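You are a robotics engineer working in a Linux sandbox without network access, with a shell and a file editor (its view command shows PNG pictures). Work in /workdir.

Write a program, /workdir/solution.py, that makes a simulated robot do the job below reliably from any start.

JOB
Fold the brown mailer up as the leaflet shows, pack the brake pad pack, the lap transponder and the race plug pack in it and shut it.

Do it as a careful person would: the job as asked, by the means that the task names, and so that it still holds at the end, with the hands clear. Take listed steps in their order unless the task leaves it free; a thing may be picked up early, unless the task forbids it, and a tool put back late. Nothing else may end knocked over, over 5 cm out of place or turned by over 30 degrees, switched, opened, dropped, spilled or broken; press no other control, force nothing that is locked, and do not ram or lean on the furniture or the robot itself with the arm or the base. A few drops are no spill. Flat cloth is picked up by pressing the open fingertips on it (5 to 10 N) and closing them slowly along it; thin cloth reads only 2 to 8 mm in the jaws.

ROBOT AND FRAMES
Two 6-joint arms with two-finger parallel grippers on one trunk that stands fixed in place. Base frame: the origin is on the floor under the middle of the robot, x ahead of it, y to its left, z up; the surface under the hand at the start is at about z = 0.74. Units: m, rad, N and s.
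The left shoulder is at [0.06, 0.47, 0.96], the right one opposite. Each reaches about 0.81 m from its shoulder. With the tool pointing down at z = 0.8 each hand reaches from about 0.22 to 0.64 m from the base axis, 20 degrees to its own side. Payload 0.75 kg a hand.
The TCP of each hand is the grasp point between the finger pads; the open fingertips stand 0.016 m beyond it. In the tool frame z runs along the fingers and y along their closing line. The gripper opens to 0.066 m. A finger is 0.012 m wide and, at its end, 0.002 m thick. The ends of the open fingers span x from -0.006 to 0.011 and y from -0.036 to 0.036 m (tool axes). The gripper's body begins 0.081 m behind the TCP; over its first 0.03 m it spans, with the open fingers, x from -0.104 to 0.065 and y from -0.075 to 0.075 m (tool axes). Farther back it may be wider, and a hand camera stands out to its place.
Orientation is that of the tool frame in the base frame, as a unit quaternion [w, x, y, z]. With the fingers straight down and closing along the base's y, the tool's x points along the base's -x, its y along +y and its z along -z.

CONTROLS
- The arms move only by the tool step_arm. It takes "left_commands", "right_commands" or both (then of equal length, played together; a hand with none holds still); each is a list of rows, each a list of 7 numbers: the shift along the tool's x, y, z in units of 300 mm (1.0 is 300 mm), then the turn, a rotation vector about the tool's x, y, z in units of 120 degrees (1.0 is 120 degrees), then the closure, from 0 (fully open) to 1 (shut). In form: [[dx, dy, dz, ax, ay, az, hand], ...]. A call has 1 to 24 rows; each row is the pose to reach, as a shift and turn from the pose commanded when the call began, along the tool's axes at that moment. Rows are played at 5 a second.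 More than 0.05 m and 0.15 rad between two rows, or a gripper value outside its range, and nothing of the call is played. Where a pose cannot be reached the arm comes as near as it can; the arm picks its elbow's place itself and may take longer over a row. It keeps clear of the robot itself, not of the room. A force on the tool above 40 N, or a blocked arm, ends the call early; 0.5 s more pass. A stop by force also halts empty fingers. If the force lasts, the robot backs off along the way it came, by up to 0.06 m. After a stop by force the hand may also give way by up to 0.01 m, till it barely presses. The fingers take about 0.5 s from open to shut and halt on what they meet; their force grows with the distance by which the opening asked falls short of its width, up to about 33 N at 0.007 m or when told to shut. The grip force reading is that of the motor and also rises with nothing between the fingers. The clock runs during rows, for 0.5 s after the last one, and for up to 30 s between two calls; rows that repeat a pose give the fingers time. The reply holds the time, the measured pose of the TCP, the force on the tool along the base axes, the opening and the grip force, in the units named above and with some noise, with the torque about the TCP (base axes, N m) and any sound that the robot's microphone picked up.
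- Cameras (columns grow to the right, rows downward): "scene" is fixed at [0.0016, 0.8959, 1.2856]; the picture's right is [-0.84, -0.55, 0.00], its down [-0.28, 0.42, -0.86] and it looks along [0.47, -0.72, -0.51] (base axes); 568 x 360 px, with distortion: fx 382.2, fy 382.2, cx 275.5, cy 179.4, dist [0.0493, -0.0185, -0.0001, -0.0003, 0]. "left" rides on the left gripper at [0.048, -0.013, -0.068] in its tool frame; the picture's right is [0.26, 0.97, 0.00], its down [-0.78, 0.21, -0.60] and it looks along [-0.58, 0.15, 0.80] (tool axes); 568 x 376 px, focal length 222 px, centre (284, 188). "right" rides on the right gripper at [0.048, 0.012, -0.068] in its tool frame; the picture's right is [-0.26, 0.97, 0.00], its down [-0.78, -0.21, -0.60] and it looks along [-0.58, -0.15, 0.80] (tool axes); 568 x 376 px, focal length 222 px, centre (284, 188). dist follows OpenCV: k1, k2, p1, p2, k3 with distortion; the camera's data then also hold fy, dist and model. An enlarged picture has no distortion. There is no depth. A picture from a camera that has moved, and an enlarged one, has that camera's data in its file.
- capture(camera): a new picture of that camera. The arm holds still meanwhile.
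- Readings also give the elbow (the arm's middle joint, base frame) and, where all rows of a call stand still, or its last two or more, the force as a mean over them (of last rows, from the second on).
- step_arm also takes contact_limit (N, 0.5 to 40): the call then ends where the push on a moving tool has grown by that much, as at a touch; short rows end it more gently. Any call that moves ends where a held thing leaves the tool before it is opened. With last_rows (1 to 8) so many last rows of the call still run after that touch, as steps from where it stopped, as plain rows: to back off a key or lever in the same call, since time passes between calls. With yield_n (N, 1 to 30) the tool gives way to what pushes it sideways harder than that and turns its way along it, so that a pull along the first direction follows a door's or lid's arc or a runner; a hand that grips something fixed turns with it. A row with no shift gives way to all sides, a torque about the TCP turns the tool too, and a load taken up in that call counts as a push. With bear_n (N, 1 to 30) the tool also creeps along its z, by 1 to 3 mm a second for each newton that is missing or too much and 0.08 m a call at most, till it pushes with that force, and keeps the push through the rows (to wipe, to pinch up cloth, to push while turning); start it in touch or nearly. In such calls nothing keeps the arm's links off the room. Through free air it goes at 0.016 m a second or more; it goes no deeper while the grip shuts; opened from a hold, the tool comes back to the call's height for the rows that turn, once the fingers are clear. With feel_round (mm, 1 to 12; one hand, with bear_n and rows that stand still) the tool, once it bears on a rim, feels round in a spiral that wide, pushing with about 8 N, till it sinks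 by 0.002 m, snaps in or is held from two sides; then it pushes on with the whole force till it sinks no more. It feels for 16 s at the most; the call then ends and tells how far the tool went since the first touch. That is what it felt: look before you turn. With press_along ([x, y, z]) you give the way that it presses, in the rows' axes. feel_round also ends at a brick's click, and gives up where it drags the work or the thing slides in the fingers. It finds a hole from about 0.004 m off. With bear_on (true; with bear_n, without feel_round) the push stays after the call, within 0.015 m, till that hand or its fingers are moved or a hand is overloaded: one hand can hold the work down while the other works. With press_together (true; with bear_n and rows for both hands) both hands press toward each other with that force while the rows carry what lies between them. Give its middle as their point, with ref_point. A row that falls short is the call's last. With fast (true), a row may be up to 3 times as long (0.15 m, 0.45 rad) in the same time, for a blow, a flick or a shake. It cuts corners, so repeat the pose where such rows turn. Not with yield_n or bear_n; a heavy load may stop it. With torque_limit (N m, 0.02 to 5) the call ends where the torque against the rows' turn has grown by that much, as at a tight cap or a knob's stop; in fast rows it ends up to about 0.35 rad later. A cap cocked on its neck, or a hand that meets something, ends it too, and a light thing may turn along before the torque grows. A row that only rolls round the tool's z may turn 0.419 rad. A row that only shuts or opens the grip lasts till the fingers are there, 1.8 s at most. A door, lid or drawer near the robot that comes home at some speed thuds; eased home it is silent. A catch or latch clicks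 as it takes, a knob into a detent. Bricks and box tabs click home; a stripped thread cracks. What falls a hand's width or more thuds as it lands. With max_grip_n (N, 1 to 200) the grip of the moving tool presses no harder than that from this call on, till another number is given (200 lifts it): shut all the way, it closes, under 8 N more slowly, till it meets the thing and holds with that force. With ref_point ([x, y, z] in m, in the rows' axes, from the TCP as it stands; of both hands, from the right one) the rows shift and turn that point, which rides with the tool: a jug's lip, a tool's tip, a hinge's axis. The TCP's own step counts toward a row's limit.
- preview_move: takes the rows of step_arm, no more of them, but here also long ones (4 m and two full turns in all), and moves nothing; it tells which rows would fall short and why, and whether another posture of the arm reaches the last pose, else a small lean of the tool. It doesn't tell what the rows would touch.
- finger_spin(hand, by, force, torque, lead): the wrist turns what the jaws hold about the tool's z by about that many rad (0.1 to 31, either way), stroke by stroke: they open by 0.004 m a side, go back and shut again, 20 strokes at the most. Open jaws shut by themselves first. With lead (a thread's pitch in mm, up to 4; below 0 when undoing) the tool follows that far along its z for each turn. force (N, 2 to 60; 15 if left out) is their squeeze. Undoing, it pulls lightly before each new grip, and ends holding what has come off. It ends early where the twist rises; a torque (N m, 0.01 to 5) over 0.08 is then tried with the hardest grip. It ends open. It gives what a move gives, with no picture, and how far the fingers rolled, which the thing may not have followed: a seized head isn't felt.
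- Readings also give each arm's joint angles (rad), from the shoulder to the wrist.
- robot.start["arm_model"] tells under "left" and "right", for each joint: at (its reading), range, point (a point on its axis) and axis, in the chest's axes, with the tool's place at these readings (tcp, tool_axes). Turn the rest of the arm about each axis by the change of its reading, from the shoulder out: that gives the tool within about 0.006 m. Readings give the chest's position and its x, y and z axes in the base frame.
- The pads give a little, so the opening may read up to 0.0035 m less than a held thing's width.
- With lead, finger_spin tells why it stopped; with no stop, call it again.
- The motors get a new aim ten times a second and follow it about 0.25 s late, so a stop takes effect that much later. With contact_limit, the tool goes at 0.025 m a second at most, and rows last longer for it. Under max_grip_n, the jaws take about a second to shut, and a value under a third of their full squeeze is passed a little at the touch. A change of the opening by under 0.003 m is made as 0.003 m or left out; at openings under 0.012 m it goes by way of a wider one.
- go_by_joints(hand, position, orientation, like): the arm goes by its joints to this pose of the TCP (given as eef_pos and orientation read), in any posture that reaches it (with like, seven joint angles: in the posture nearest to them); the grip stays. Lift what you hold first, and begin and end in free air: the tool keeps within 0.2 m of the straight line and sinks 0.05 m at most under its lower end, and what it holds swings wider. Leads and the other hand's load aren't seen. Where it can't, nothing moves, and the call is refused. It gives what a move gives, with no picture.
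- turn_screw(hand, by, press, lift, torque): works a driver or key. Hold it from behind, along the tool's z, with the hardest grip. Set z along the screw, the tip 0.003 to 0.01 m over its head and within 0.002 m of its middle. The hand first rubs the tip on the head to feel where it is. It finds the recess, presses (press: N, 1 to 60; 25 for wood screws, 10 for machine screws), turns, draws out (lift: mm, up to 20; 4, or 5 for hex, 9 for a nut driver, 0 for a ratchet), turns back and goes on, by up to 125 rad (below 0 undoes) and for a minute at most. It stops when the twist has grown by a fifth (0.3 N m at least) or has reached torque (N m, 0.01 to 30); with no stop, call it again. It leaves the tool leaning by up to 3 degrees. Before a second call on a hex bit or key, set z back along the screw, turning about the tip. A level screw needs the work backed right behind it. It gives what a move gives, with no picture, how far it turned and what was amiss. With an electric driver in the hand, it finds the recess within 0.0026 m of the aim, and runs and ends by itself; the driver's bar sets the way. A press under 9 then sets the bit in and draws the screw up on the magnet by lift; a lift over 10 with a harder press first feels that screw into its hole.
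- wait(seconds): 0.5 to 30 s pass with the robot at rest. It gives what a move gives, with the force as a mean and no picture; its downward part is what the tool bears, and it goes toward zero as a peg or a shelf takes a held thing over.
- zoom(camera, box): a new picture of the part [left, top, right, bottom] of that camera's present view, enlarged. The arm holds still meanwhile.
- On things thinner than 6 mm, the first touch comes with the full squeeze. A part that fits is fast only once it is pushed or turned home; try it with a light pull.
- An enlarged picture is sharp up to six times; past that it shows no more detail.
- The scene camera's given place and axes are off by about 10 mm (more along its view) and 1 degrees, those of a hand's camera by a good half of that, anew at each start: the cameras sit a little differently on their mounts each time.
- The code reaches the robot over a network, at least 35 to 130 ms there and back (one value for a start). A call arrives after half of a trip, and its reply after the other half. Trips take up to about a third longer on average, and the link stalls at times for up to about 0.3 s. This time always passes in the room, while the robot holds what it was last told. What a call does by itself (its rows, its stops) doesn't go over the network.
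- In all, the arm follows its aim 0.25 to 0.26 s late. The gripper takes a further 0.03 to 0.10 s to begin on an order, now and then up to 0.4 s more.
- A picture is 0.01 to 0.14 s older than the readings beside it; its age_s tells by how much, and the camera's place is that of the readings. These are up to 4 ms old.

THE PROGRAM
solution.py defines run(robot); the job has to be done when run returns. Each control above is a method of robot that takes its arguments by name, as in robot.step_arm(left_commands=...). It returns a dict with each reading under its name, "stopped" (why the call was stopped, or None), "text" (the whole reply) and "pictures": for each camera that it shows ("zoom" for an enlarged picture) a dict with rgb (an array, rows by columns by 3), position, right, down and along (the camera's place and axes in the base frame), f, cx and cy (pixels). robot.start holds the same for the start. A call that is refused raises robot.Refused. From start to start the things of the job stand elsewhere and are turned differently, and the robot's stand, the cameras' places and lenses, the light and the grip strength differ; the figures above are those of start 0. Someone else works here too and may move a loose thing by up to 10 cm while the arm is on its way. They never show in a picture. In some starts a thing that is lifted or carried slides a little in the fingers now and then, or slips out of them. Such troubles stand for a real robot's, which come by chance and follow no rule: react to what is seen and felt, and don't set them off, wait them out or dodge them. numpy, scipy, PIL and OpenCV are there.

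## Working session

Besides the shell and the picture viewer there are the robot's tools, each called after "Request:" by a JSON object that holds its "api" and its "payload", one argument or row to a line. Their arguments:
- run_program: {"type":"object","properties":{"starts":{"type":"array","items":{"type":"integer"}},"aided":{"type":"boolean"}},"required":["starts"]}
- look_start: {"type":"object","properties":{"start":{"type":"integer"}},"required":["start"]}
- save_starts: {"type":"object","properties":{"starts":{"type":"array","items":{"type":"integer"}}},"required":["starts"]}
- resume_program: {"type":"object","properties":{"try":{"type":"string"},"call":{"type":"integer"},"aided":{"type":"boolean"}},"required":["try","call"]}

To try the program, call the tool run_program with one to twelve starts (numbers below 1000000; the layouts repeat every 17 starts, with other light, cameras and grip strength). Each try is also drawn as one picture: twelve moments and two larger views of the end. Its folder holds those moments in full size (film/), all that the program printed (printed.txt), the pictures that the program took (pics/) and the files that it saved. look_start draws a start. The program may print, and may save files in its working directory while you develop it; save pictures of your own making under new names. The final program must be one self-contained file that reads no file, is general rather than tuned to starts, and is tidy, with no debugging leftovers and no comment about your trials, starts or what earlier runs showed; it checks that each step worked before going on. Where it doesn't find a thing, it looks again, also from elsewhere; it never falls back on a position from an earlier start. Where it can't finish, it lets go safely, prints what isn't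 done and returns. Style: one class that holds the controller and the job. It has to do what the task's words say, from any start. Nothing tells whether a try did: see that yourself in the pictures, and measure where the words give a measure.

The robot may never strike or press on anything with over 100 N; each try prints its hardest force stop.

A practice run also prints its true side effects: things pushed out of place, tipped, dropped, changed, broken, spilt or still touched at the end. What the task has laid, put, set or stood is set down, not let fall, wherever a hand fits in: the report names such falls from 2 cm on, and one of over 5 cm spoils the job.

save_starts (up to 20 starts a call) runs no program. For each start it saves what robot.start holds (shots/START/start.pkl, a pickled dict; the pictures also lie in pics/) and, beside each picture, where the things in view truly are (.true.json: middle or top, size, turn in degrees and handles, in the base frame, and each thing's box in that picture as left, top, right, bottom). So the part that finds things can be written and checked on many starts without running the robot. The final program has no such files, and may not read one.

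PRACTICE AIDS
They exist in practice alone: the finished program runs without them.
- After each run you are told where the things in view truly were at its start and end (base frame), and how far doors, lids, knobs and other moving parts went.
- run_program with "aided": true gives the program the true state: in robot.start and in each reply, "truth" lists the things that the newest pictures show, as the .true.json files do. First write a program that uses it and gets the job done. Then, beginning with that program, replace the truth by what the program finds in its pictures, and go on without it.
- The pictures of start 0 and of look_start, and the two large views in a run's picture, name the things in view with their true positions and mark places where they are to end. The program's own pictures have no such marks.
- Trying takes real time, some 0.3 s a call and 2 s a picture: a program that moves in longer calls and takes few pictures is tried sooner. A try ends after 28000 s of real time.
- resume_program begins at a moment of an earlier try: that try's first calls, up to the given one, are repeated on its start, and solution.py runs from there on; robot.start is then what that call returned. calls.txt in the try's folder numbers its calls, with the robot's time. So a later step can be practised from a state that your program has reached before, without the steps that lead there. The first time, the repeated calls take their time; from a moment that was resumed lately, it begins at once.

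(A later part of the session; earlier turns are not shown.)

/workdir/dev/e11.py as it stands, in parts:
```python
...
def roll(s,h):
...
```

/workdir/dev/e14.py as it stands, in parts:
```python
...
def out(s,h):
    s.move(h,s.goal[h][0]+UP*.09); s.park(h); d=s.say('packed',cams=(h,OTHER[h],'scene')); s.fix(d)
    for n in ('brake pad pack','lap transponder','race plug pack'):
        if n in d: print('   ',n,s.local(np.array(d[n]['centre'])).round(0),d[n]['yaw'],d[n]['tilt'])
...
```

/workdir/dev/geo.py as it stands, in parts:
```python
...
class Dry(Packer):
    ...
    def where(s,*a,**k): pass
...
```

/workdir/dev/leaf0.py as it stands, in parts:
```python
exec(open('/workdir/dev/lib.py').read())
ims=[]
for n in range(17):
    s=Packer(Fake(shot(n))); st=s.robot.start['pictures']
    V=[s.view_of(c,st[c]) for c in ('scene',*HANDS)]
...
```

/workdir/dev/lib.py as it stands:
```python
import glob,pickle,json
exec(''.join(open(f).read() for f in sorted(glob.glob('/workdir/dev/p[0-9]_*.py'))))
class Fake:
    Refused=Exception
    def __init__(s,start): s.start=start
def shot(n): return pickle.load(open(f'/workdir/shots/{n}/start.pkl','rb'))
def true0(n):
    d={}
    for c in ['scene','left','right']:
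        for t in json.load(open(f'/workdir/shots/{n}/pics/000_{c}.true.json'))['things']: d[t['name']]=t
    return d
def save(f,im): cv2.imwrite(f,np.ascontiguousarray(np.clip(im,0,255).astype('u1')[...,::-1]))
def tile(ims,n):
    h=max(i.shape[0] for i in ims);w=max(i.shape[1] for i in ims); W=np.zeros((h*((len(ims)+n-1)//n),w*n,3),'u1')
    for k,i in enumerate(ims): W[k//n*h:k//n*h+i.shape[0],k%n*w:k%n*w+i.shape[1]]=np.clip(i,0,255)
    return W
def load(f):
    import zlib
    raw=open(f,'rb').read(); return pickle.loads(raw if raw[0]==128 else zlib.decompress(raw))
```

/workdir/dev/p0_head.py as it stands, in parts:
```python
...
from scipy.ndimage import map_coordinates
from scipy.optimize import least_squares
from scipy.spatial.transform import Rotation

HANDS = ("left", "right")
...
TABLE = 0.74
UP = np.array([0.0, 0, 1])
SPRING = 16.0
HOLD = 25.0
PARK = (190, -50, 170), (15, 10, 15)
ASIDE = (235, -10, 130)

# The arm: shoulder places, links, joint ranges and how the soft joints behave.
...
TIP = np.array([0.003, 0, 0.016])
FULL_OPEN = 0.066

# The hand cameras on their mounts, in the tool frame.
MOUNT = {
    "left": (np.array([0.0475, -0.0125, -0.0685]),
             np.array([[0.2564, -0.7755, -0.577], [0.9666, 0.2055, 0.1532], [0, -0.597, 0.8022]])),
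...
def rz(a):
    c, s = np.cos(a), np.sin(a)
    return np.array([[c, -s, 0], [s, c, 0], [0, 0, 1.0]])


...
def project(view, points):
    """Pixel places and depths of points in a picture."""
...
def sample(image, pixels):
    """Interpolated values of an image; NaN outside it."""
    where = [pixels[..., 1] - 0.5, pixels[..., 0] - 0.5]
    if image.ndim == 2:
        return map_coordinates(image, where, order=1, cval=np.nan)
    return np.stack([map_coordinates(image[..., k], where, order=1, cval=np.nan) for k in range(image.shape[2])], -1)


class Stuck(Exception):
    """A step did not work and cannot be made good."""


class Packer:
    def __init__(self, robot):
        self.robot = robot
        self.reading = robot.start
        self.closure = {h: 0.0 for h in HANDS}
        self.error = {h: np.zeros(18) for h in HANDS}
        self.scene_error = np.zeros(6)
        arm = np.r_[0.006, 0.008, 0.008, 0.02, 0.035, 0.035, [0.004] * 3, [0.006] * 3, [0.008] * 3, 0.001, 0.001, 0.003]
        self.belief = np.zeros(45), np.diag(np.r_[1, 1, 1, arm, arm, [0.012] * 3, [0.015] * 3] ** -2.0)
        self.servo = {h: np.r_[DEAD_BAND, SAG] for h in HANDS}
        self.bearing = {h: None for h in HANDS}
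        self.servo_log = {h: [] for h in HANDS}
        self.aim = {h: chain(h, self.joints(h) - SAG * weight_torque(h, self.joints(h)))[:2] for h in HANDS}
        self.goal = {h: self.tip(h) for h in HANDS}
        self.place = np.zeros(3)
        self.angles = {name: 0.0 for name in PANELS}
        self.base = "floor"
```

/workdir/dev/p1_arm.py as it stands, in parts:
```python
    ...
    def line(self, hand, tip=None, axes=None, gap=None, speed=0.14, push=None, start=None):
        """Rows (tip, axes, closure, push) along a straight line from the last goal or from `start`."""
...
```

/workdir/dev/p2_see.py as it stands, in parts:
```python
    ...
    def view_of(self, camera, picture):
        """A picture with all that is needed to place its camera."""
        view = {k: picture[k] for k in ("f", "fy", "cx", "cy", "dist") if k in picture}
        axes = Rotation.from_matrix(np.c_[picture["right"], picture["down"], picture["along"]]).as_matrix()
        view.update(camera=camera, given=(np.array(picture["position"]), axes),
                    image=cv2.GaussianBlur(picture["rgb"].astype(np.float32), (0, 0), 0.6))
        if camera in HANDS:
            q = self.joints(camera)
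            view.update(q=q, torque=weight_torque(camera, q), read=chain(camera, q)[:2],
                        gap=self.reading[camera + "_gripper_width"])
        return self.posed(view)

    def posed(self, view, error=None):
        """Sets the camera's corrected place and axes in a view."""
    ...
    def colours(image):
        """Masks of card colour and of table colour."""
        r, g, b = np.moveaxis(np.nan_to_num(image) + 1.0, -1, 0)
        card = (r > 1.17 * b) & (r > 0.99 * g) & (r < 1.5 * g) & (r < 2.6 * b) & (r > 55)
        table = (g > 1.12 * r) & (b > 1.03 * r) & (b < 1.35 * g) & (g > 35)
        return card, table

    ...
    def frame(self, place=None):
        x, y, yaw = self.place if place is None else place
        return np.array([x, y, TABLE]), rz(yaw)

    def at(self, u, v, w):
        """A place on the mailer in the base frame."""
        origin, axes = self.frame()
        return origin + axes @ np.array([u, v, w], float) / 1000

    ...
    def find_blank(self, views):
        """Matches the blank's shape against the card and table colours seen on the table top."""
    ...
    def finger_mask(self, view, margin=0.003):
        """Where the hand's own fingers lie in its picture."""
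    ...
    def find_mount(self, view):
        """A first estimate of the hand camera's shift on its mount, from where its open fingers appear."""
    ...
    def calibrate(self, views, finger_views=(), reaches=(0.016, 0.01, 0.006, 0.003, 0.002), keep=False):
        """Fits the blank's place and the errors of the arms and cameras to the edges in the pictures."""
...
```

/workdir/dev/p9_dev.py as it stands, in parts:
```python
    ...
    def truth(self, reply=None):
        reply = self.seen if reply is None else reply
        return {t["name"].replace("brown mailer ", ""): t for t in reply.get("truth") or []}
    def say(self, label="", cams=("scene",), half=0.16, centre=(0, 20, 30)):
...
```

View /tmp/a.png

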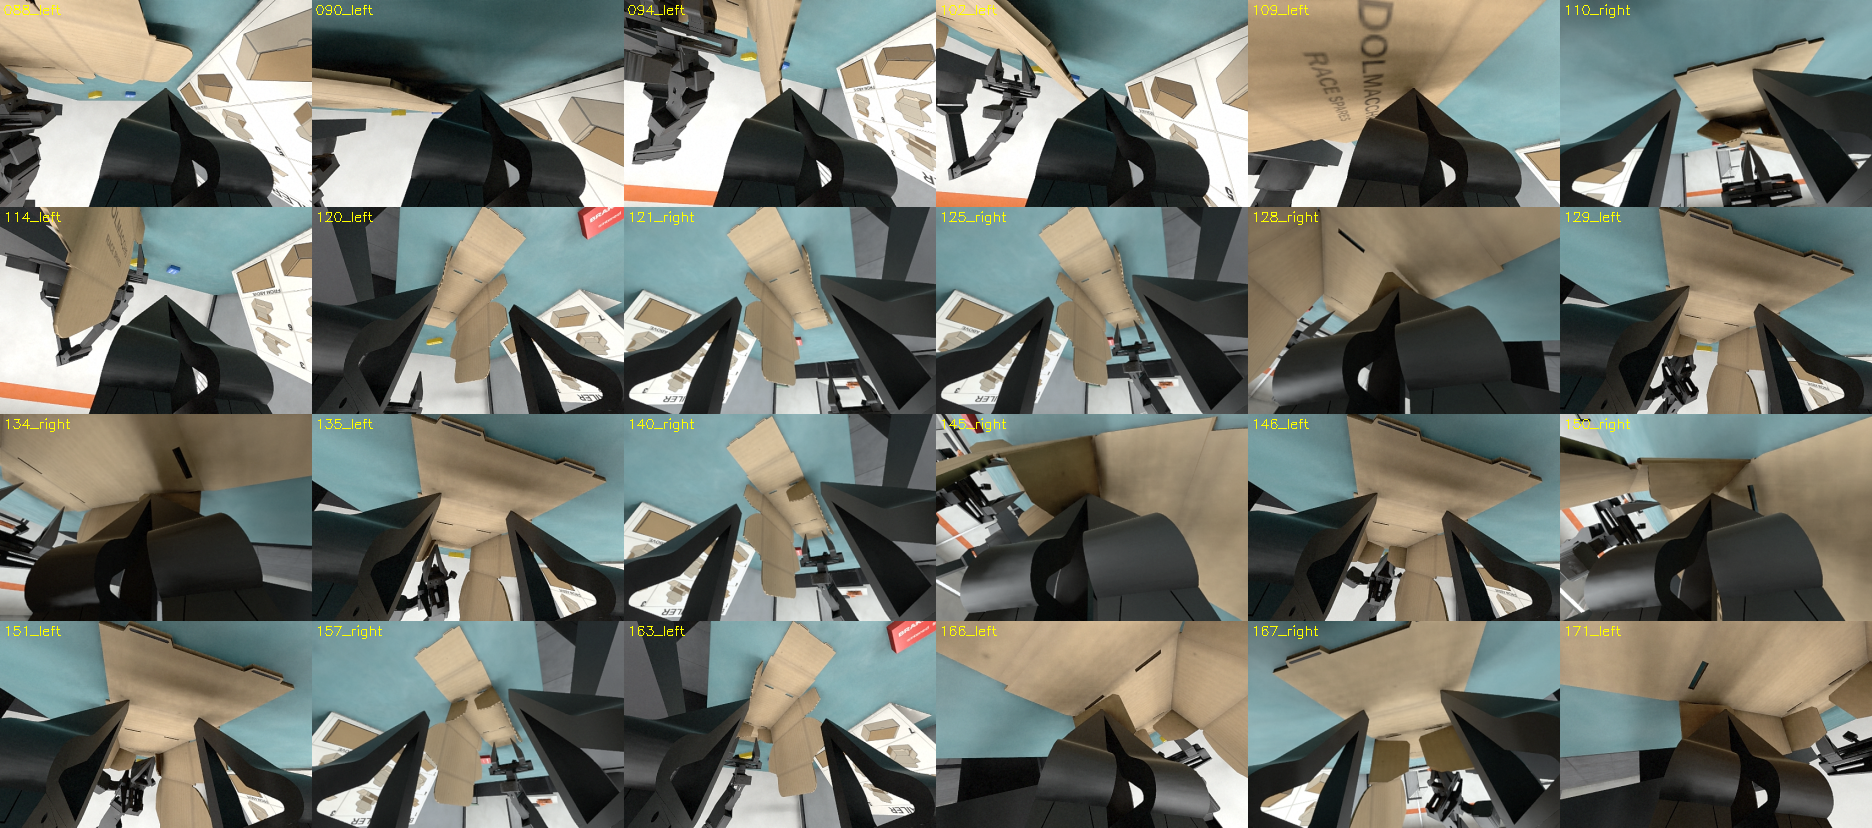

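```bash
cd /workdir && cat > dev/col0.py <<'E'
exec(open('/workdir/dev/lib.py').read())
ims=[]; plot=np.full((700,900,3),255,'u1')
def dot(c,col):
    c=c+1.; x=np.log(c[:,0]/c[:,1]); y=np.log(c[:,2]/c[:,1])
    for a,b in zip(x,y): cv2.circle(plot,(int(450+a*180),int(280-b*180)),1,col,-1)
rng=np.random.default_rng(0)
for n in range(17):
    s=Packer(Fake(shot(n))); st=s.robot.start['pictures']; T=true0(n)
    V=[s.view_of(c,st[c]) for c in ('scene',*HANDS)]
    for v in V[1:]: s.find_mount(v); s.posed(v)
    sc,s.place=s.find_blank(V); s.calibrate(V,V[1:]); d=np.r_[s.place[:2]-T['brown mailer']['centre'][:2],0]
    for v in V:
        card,table=s.colours(v['image']); dot(rng.choice(v['image'][table],30),(0,160,160))
        P=np.array([s.at(rng.uniform(-70,70),rng.uniform(-100,250),3) for _ in range(30)]); c=sample(v['image'],project(v,P)[0]); c=c[c[:,0]>75]; dot(c,(150,100,40))
        for name,col in (('brake pad pack',(255,0,0)),('lap transponder',(0,0,255)),('race plug pack',(200,200,0))):
            t=T[name]; P=np.array(t['centre'])+d+(rng.uniform(-.3,.3,(30,3))*t['size'])@rz(np.radians(t['yaw'])).T
            px,z=project(v,P); c=sample(v['image'],px); c=c[np.nan_to_num(c).max(1)>70]
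            if len(c)>15:
                dot(c,col); m=px.mean(0).astype(int); im=cv2.copyMakeBorder(st[v['camera']]['rgb'],50,50,50,50,0)[max(m[1],0):m[1]+100,max(m[0],0):m[0]+100]; ims.append(im)
for k in np.arange(-2,2.1,.5): cv2.line(plot,(int(450+k*180),0),(int(450+k*180),700),(200,200,200)); cv2.line(plot,(0,int(280-k*180)),(900,int(280-k*180)),(200,200,200)); cv2.putText(plot,str(k),(int(452+k*180),690),0,.4,(0,0,0)); cv2.putText(plot,str(k),(2,int(278-k*180)),0,.4,(0,0,0))
save('/tmp/a.png',tile([plot,tile(ims,11)],2))
E
python3 dev/col0.py
```

```text
(no output)
```

View /tmp/a.png

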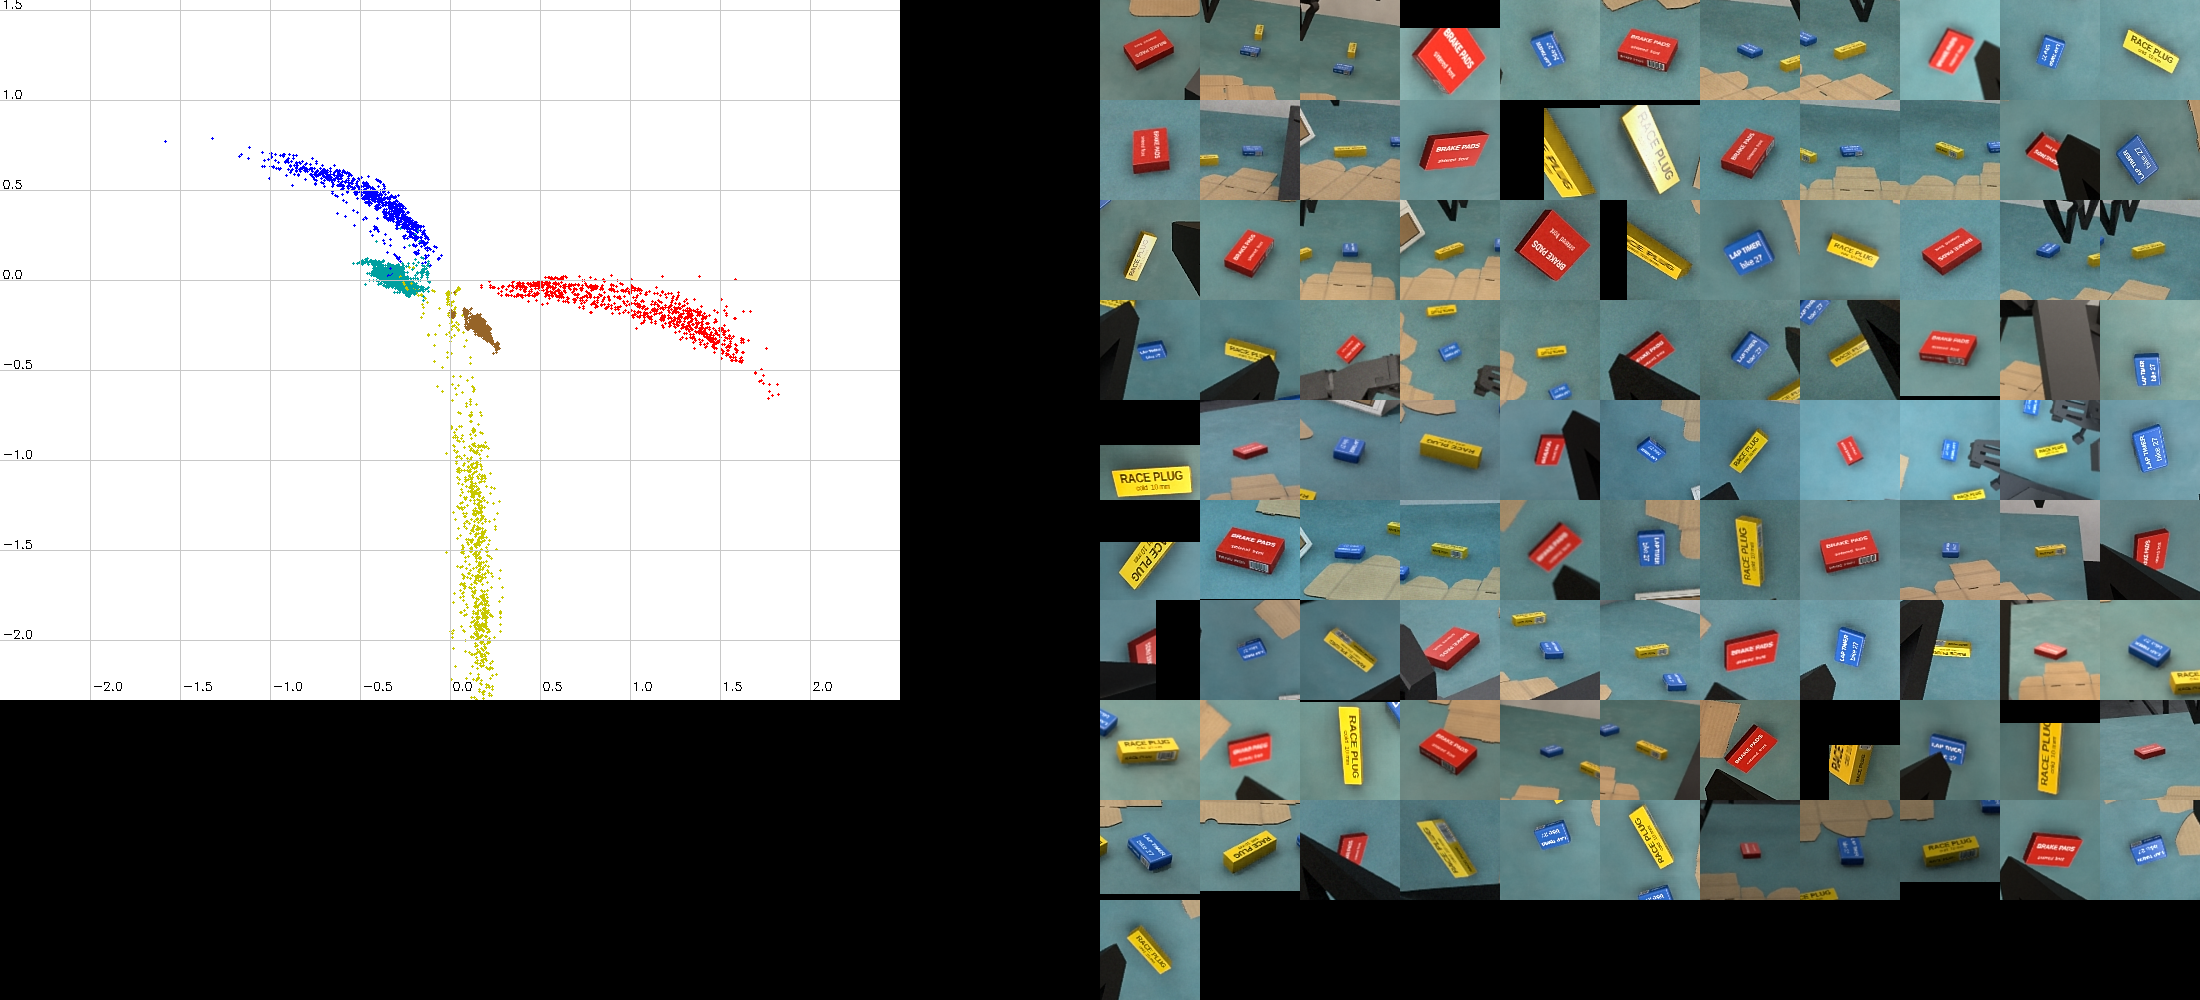

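```bash
cd /workdir && mkdir -p dev/old && cp dev/p*.py dev/old/ && python3 - <<'E'
import re
p='/workdir/dev/p0_head.py'; t=open(p).read()
t=t.replace("from scipy.optimize import least_squares\n","from scipy.optimize import minimize\n")
t=t.replace('''PARK = (190, -50, 170), (15, 10, 15)
ASIDE = (235, -10, 130)
''','''PARK = (195, -45, 170), (22, 8, 12)
ASIDE = (235, -10, 130)
BENCH = np.array([0.375, 0.0, -np.pi / 2])
PLATFORM = 0.185, 0.845
CELL = 0.004

# The things to pack: length, width and height.
BRAKE, TRANSPONDER, PLUG = "brake pad pack", "lap transponder", "race plug pack"
THINGS = {BRAKE: (0.075, 0.05, 0.017), TRANSPONDER: (0.058, 0.042, 0.018), PLUG: (0.085, 0.024, 0.022)}
''').replace("SPRING = 16.0\n","")
t=t.replace('''FULL_OPEN = 0.066
''','''FULL_OPEN = 0.066
BODY = np.array([(x, y, z) for xs, half, zs in (((-24, 26), 75, (-81, -108)), ((-104,), 23, (-81, -125)),
                                                ((65,), 26, (-65, -90)), ((-20, 22), 65, (-60,)))
                 for x in xs for y in (-half, half) for z in zs]) / 1000 - TIP
''')
t=t.replace('''class Stuck(''','''def unproject(view, pixel, height):
    """The point at this height that a pixel shows, without regard to distortion."""
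    ray = view["axes"] @ [(pixel[0] - view["cx"]) / view["f"], (pixel[1] - view["cy"]) / view["f"], 1]
    return view["at"] + ray * (height - view["at"][2]) / min(ray[2], -1e-3)


def covered(row_sums, pixels):
    """The sum of an image within the hull of some pixels, from its running row sums, and that hull's area."""
    hull = cv2.convexHull(pixels.astype(np.float32))[:, 0].astype(float)
    sides = np.roll(hull, -1, 0) - hull
    rim = hull[:, None] + sides[:, None] * (np.arange(30)[:, None] + 0.5) / 30
    sums = map_coordinates(row_sums, [rim[..., 1] + 0.5, rim[..., 0]], order=1, mode="nearest")
    return sums.mean(1) @ sides[:, 1], rim[..., 0].mean(1) @ sides[:, 1]


def placed(place, points):
    """Points given in a frame that lies at (x, y, yaw) on the table, as x and y of the base frame."""
    return place[:2] + np.asarray(points)[..., :2] @ rz(place[2])[:2, :2].T


def corners(name, place):
    """The eight corners of a thing that lies at (x, y, yaw) on the table."""
    box = np.array([(a, b, c) for a in (-0.5, 0.5) for b in (-0.5, 0.5) for c in (0, 1)]) * THINGS[name]
    return np.c_[placed(place, box), TABLE + box[:, 2]]


class Stuck(''')
t=t.replace('''        self.base = "floor"
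''','''        self.base = "floor"
        self.things = {}
        self.sounds = []
        self.table_room = self.leaflet_room = None
''')
open(p,'w').write(t)
p='/workdir/dev/p2_see.py'; t=open(p).read()
t=t.replace('''        view.update(camera=camera, given=(np.array(picture["position"]), axes),
                    image=cv2.GaussianBlur(picture["rgb"].astype(np.float32), (0, 0), 0.6))
''','''        image = cv2.GaussianBlur(picture["rgb"].astype(np.float32), (0, 0), 0.6)
        if camera not in self.balance:
            table = self.colours(image)[1]
            tint = np.median(image[table], 0) if table.sum() > 2000 else TABLE_TINT
            self.balance[camera] = np.float32(TABLE_TINT / tint * tint[1])
        view.update(camera=camera, given=(np.array(picture["position"]), axes), image=image * self.balance[camera])
''')
open(p,'w').write(t)
p='/workdir/dev/p0_head.py'; t=open(p).read()
t=t.replace("CELL = 0.004\n","CELL = 0.004\nTABLE_TINT = np.array([0.755, 1, 1.02])\n").replace("        self.things = {}\n","        self.things = {}\n        self.balance = {}\n")
open(p,'w').write(t)
E
cat > dev/p5_things.py <<'E'

    # ---------------------------------------------------------------- the things to pack

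    @staticmethod
    def thing_colour(name, image):
        r, g, b = np.moveaxis(image + 2.0, -1, 0)
        red, blue = np.log(r / g), np.log(b / g)
        if name == BRAKE:
            return (red > 0.36) & (blue > -0.4 * red) & (r > 35)
        if name == TRANSPONDER:
            return (blue > 0.2) & (blue > -0.45 * red) & (red < -0.14) & (b > 40)
        return (abs(red - 0.1) < 0.22) & (g > 50) & ((blue < -0.9) | (blue < -0.25 - 3.5 * np.maximum(red, 0)))

    def find_thing(self, name, view):
        """The best fit of a thing's box to its colour in a picture: how well it fills the box, and its x, y and yaw."""
        own = self.thing_colour(name, view["image"]) & ~self.finger_mask(view, 0.0)
        card, table = self.colours(view["image"])
        count, labels, stats, middles = cv2.connectedComponentsWithStats(
            cv2.morphologyEx(own.astype(np.uint8), cv2.MORPH_CLOSE, np.ones((5, 5), np.uint8)))
        best = 0.0, None
        for k in 1 + np.argsort(-stats[1:, cv2.CC_STAT_AREA])[:4]:
            x, y, _ = unproject(view, middles[k], TABLE + 0.012)
            if stats[k, cv2.CC_STAT_AREA] < 25 or not (0.15 < x < 0.9 and abs(y) < 0.8):
                continue
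            blob = cv2.fillConvexPoly(np.zeros(own.shape, np.uint8), cv2.convexHull(cv2.findNonZero(np.uint8(labels == k))), 1)
            row_sums = np.pad(np.where(own, 1.0, np.where(blob, 0.6, -1.0 * (card | table))), 1).cumsum(1)

            def fill(place):
                return covered(row_sums, project(view, corners(name, place))[0])

            first = max((np.array([x, y, yaw]) for yaw in np.radians(np.arange(0, 180, 15))), key=lambda p: fill(p)[0])
            place = minimize(lambda p: -fill(p)[0], first, method="Nelder-Mead", options=dict(
                initial_simplex=first + np.diag([0.008, 0.008, 0.2, 0])[:, :3], xatol=2e-4, fatol=0.5)).x
            inside, area = fill(place)
            best = max(best, (inside / max(area, blob.sum()), place), key=lambda fit: fit[0])
        return best
E
cat > dev/t_items.py <<'E'
exec(open('/workdir/dev/lib.py').read())
import time
for n in range(17):
    s=Packer(Fake(shot(n))); st=s.robot.start['pictures']; T=true0(n)
    V=[s.view_of(c,st[c]) for c in ('scene',*HANDS)]
    for v in V[1:]: s.find_mount(v); s.posed(v)
    sc,s.place=s.find_blank(V); s.calibrate(V,V[1:]); d=s.place[:2]-T['brown mailer']['centre'][:2]
    out=[]; t0=time.time()
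    for name in THINGS:
        t=T[name]
        for v in V:
            q,p=s.find_thing(name,v)
            if q>.1: out.append('%s %.2f %2.0f/%2.0f'%(v['camera'][0],q,np.linalg.norm(p[:2]-d-t['centre'][:2])*1000,abs((np.degrees(p[2])-t['yaw']+90)%180-90)))
        out.append('|')
    print(n,'%.2f %.2fs'%(sc,time.time()-t0),' '.join(out))
E
python3 dev/t_items.py
```

```text
0 0.83 0.09s s 0.96  1/ 0 l 0.87  2/ 4 | s 0.80  4/24 r 0.86 18/ 5 | s 0.81  1/ 3 |
1 0.72 0.12s s 0.94  1/ 2 l 0.93  1/ 0 | s 0.85  0/ 5 r 0.88  0/ 0 | s 0.85  1/ 3 r 0.86  2/ 0 |
2 0.81 0.09s s 0.95  1/ 0 l 0.94  2/ 0 | s 0.77  1/ 3 | s 0.83  2/ 2 l 0.59  1/ 2 |
3 0.87 0.10s s 0.96  1/ 1 l 0.73  2/ 1 | s 0.75  0/ 7 r 0.90 24/ 1 | s 0.76  2/ 5 r 0.24 23/ 1 |
4 0.90 0.11s s 0.96  2/ 0 l 0.96  3/ 0 | s 0.90  3/ 3 r 0.89  2/ 0 | s 0.81  3/ 5 l 0.76  3/ 2 r 0.90  2/ 0 |
5 0.86 0.15s s 0.97  5/ 0 r 0.38  5/ 1 | s 0.89  3/ 1 l 0.13  4/51 r 0.91  4/ 1 | s 0.83  4/ 3 r 0.82  3/ 5 |
6 0.84 0.10s s 0.92  5/ 1 l 0.76  3/ 0 | s 0.86  2/ 3 r 0.89  2/ 1 | s 0.79  3/ 4 r 0.64  4/ 1 |
7 0.68 0.11s s 0.94  7/ 0 | s 0.50  7/ 4 r 0.83 56/ 5 | r 0.85 41/ 1 |
8 0.81 0.13s s 0.85  2/ 0 l 0.91  1/ 1 r 0.11  3/ 4 | s 0.89  1/ 0 r 0.87  2/ 0 | s 0.91  0/ 1 l 0.28  3/ 3 r 0.84  1/ 1 |
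9 0.87 0.09s s 0.92  5/ 1 | s 0.86  2/ 2 r 0.88  3/ 0 | s 0.77  3/ 4 r 0.73  4/ 1 |
10 0.87 0.10s s 0.94  2/ 0 l 0.95  2/ 2 | s 0.87  3/ 2 r 0.87  3/ 1 | s 0.74  4/ 4 r 0.85  2/ 2 |
11 0.85 0.13s s 0.94  0/ 1 l 0.65  2/ 2 | s 0.91  2/ 1 r 0.84  0/ 3 | s 0.73  1/ 0 r 0.80  1/ 1 |
12 0.74 0.16s s 0.92  4/ 1 l 0.95 13/ 1 | s 0.86  4/ 2 r 0.90  4/ 0 | s 0.79  5/ 2 r 0.76  4/ 3 |
13 0.67 0.11s s 0.65  9/ 2 l 0.94  3/ 1 | s 0.88  1/ 2 r 0.27  5/84 | s 0.89  1/ 1 r 0.90  1/ 0 |
14 0.76 0.13s s 0.93  4/ 2 l 0.95  3/ 2 | s 0.88 14/ 6 l 0.13  4/75 r 0.86  9/ 1 | s 0.79 11/ 3 l 0.51  2/ 2 r 0.95  9/ 2 |
15 0.83 0.13s s 0.89  4/ 3 l 0.57  2/ 2 | s 0.83  1/ 1 r 0.75 20/ 1 | s 0.93  1/ 1 l 0.80  1/ 2 r 0.90 15/ 0 |
16 0.75 0.11s s 0.88  3/ 3 l 0.95  0/ 1 | s 0.88  0/ 0 r 0.82  1/ 1 | s 0.87  2/ 0 r 0.88  1/ 2 |
```

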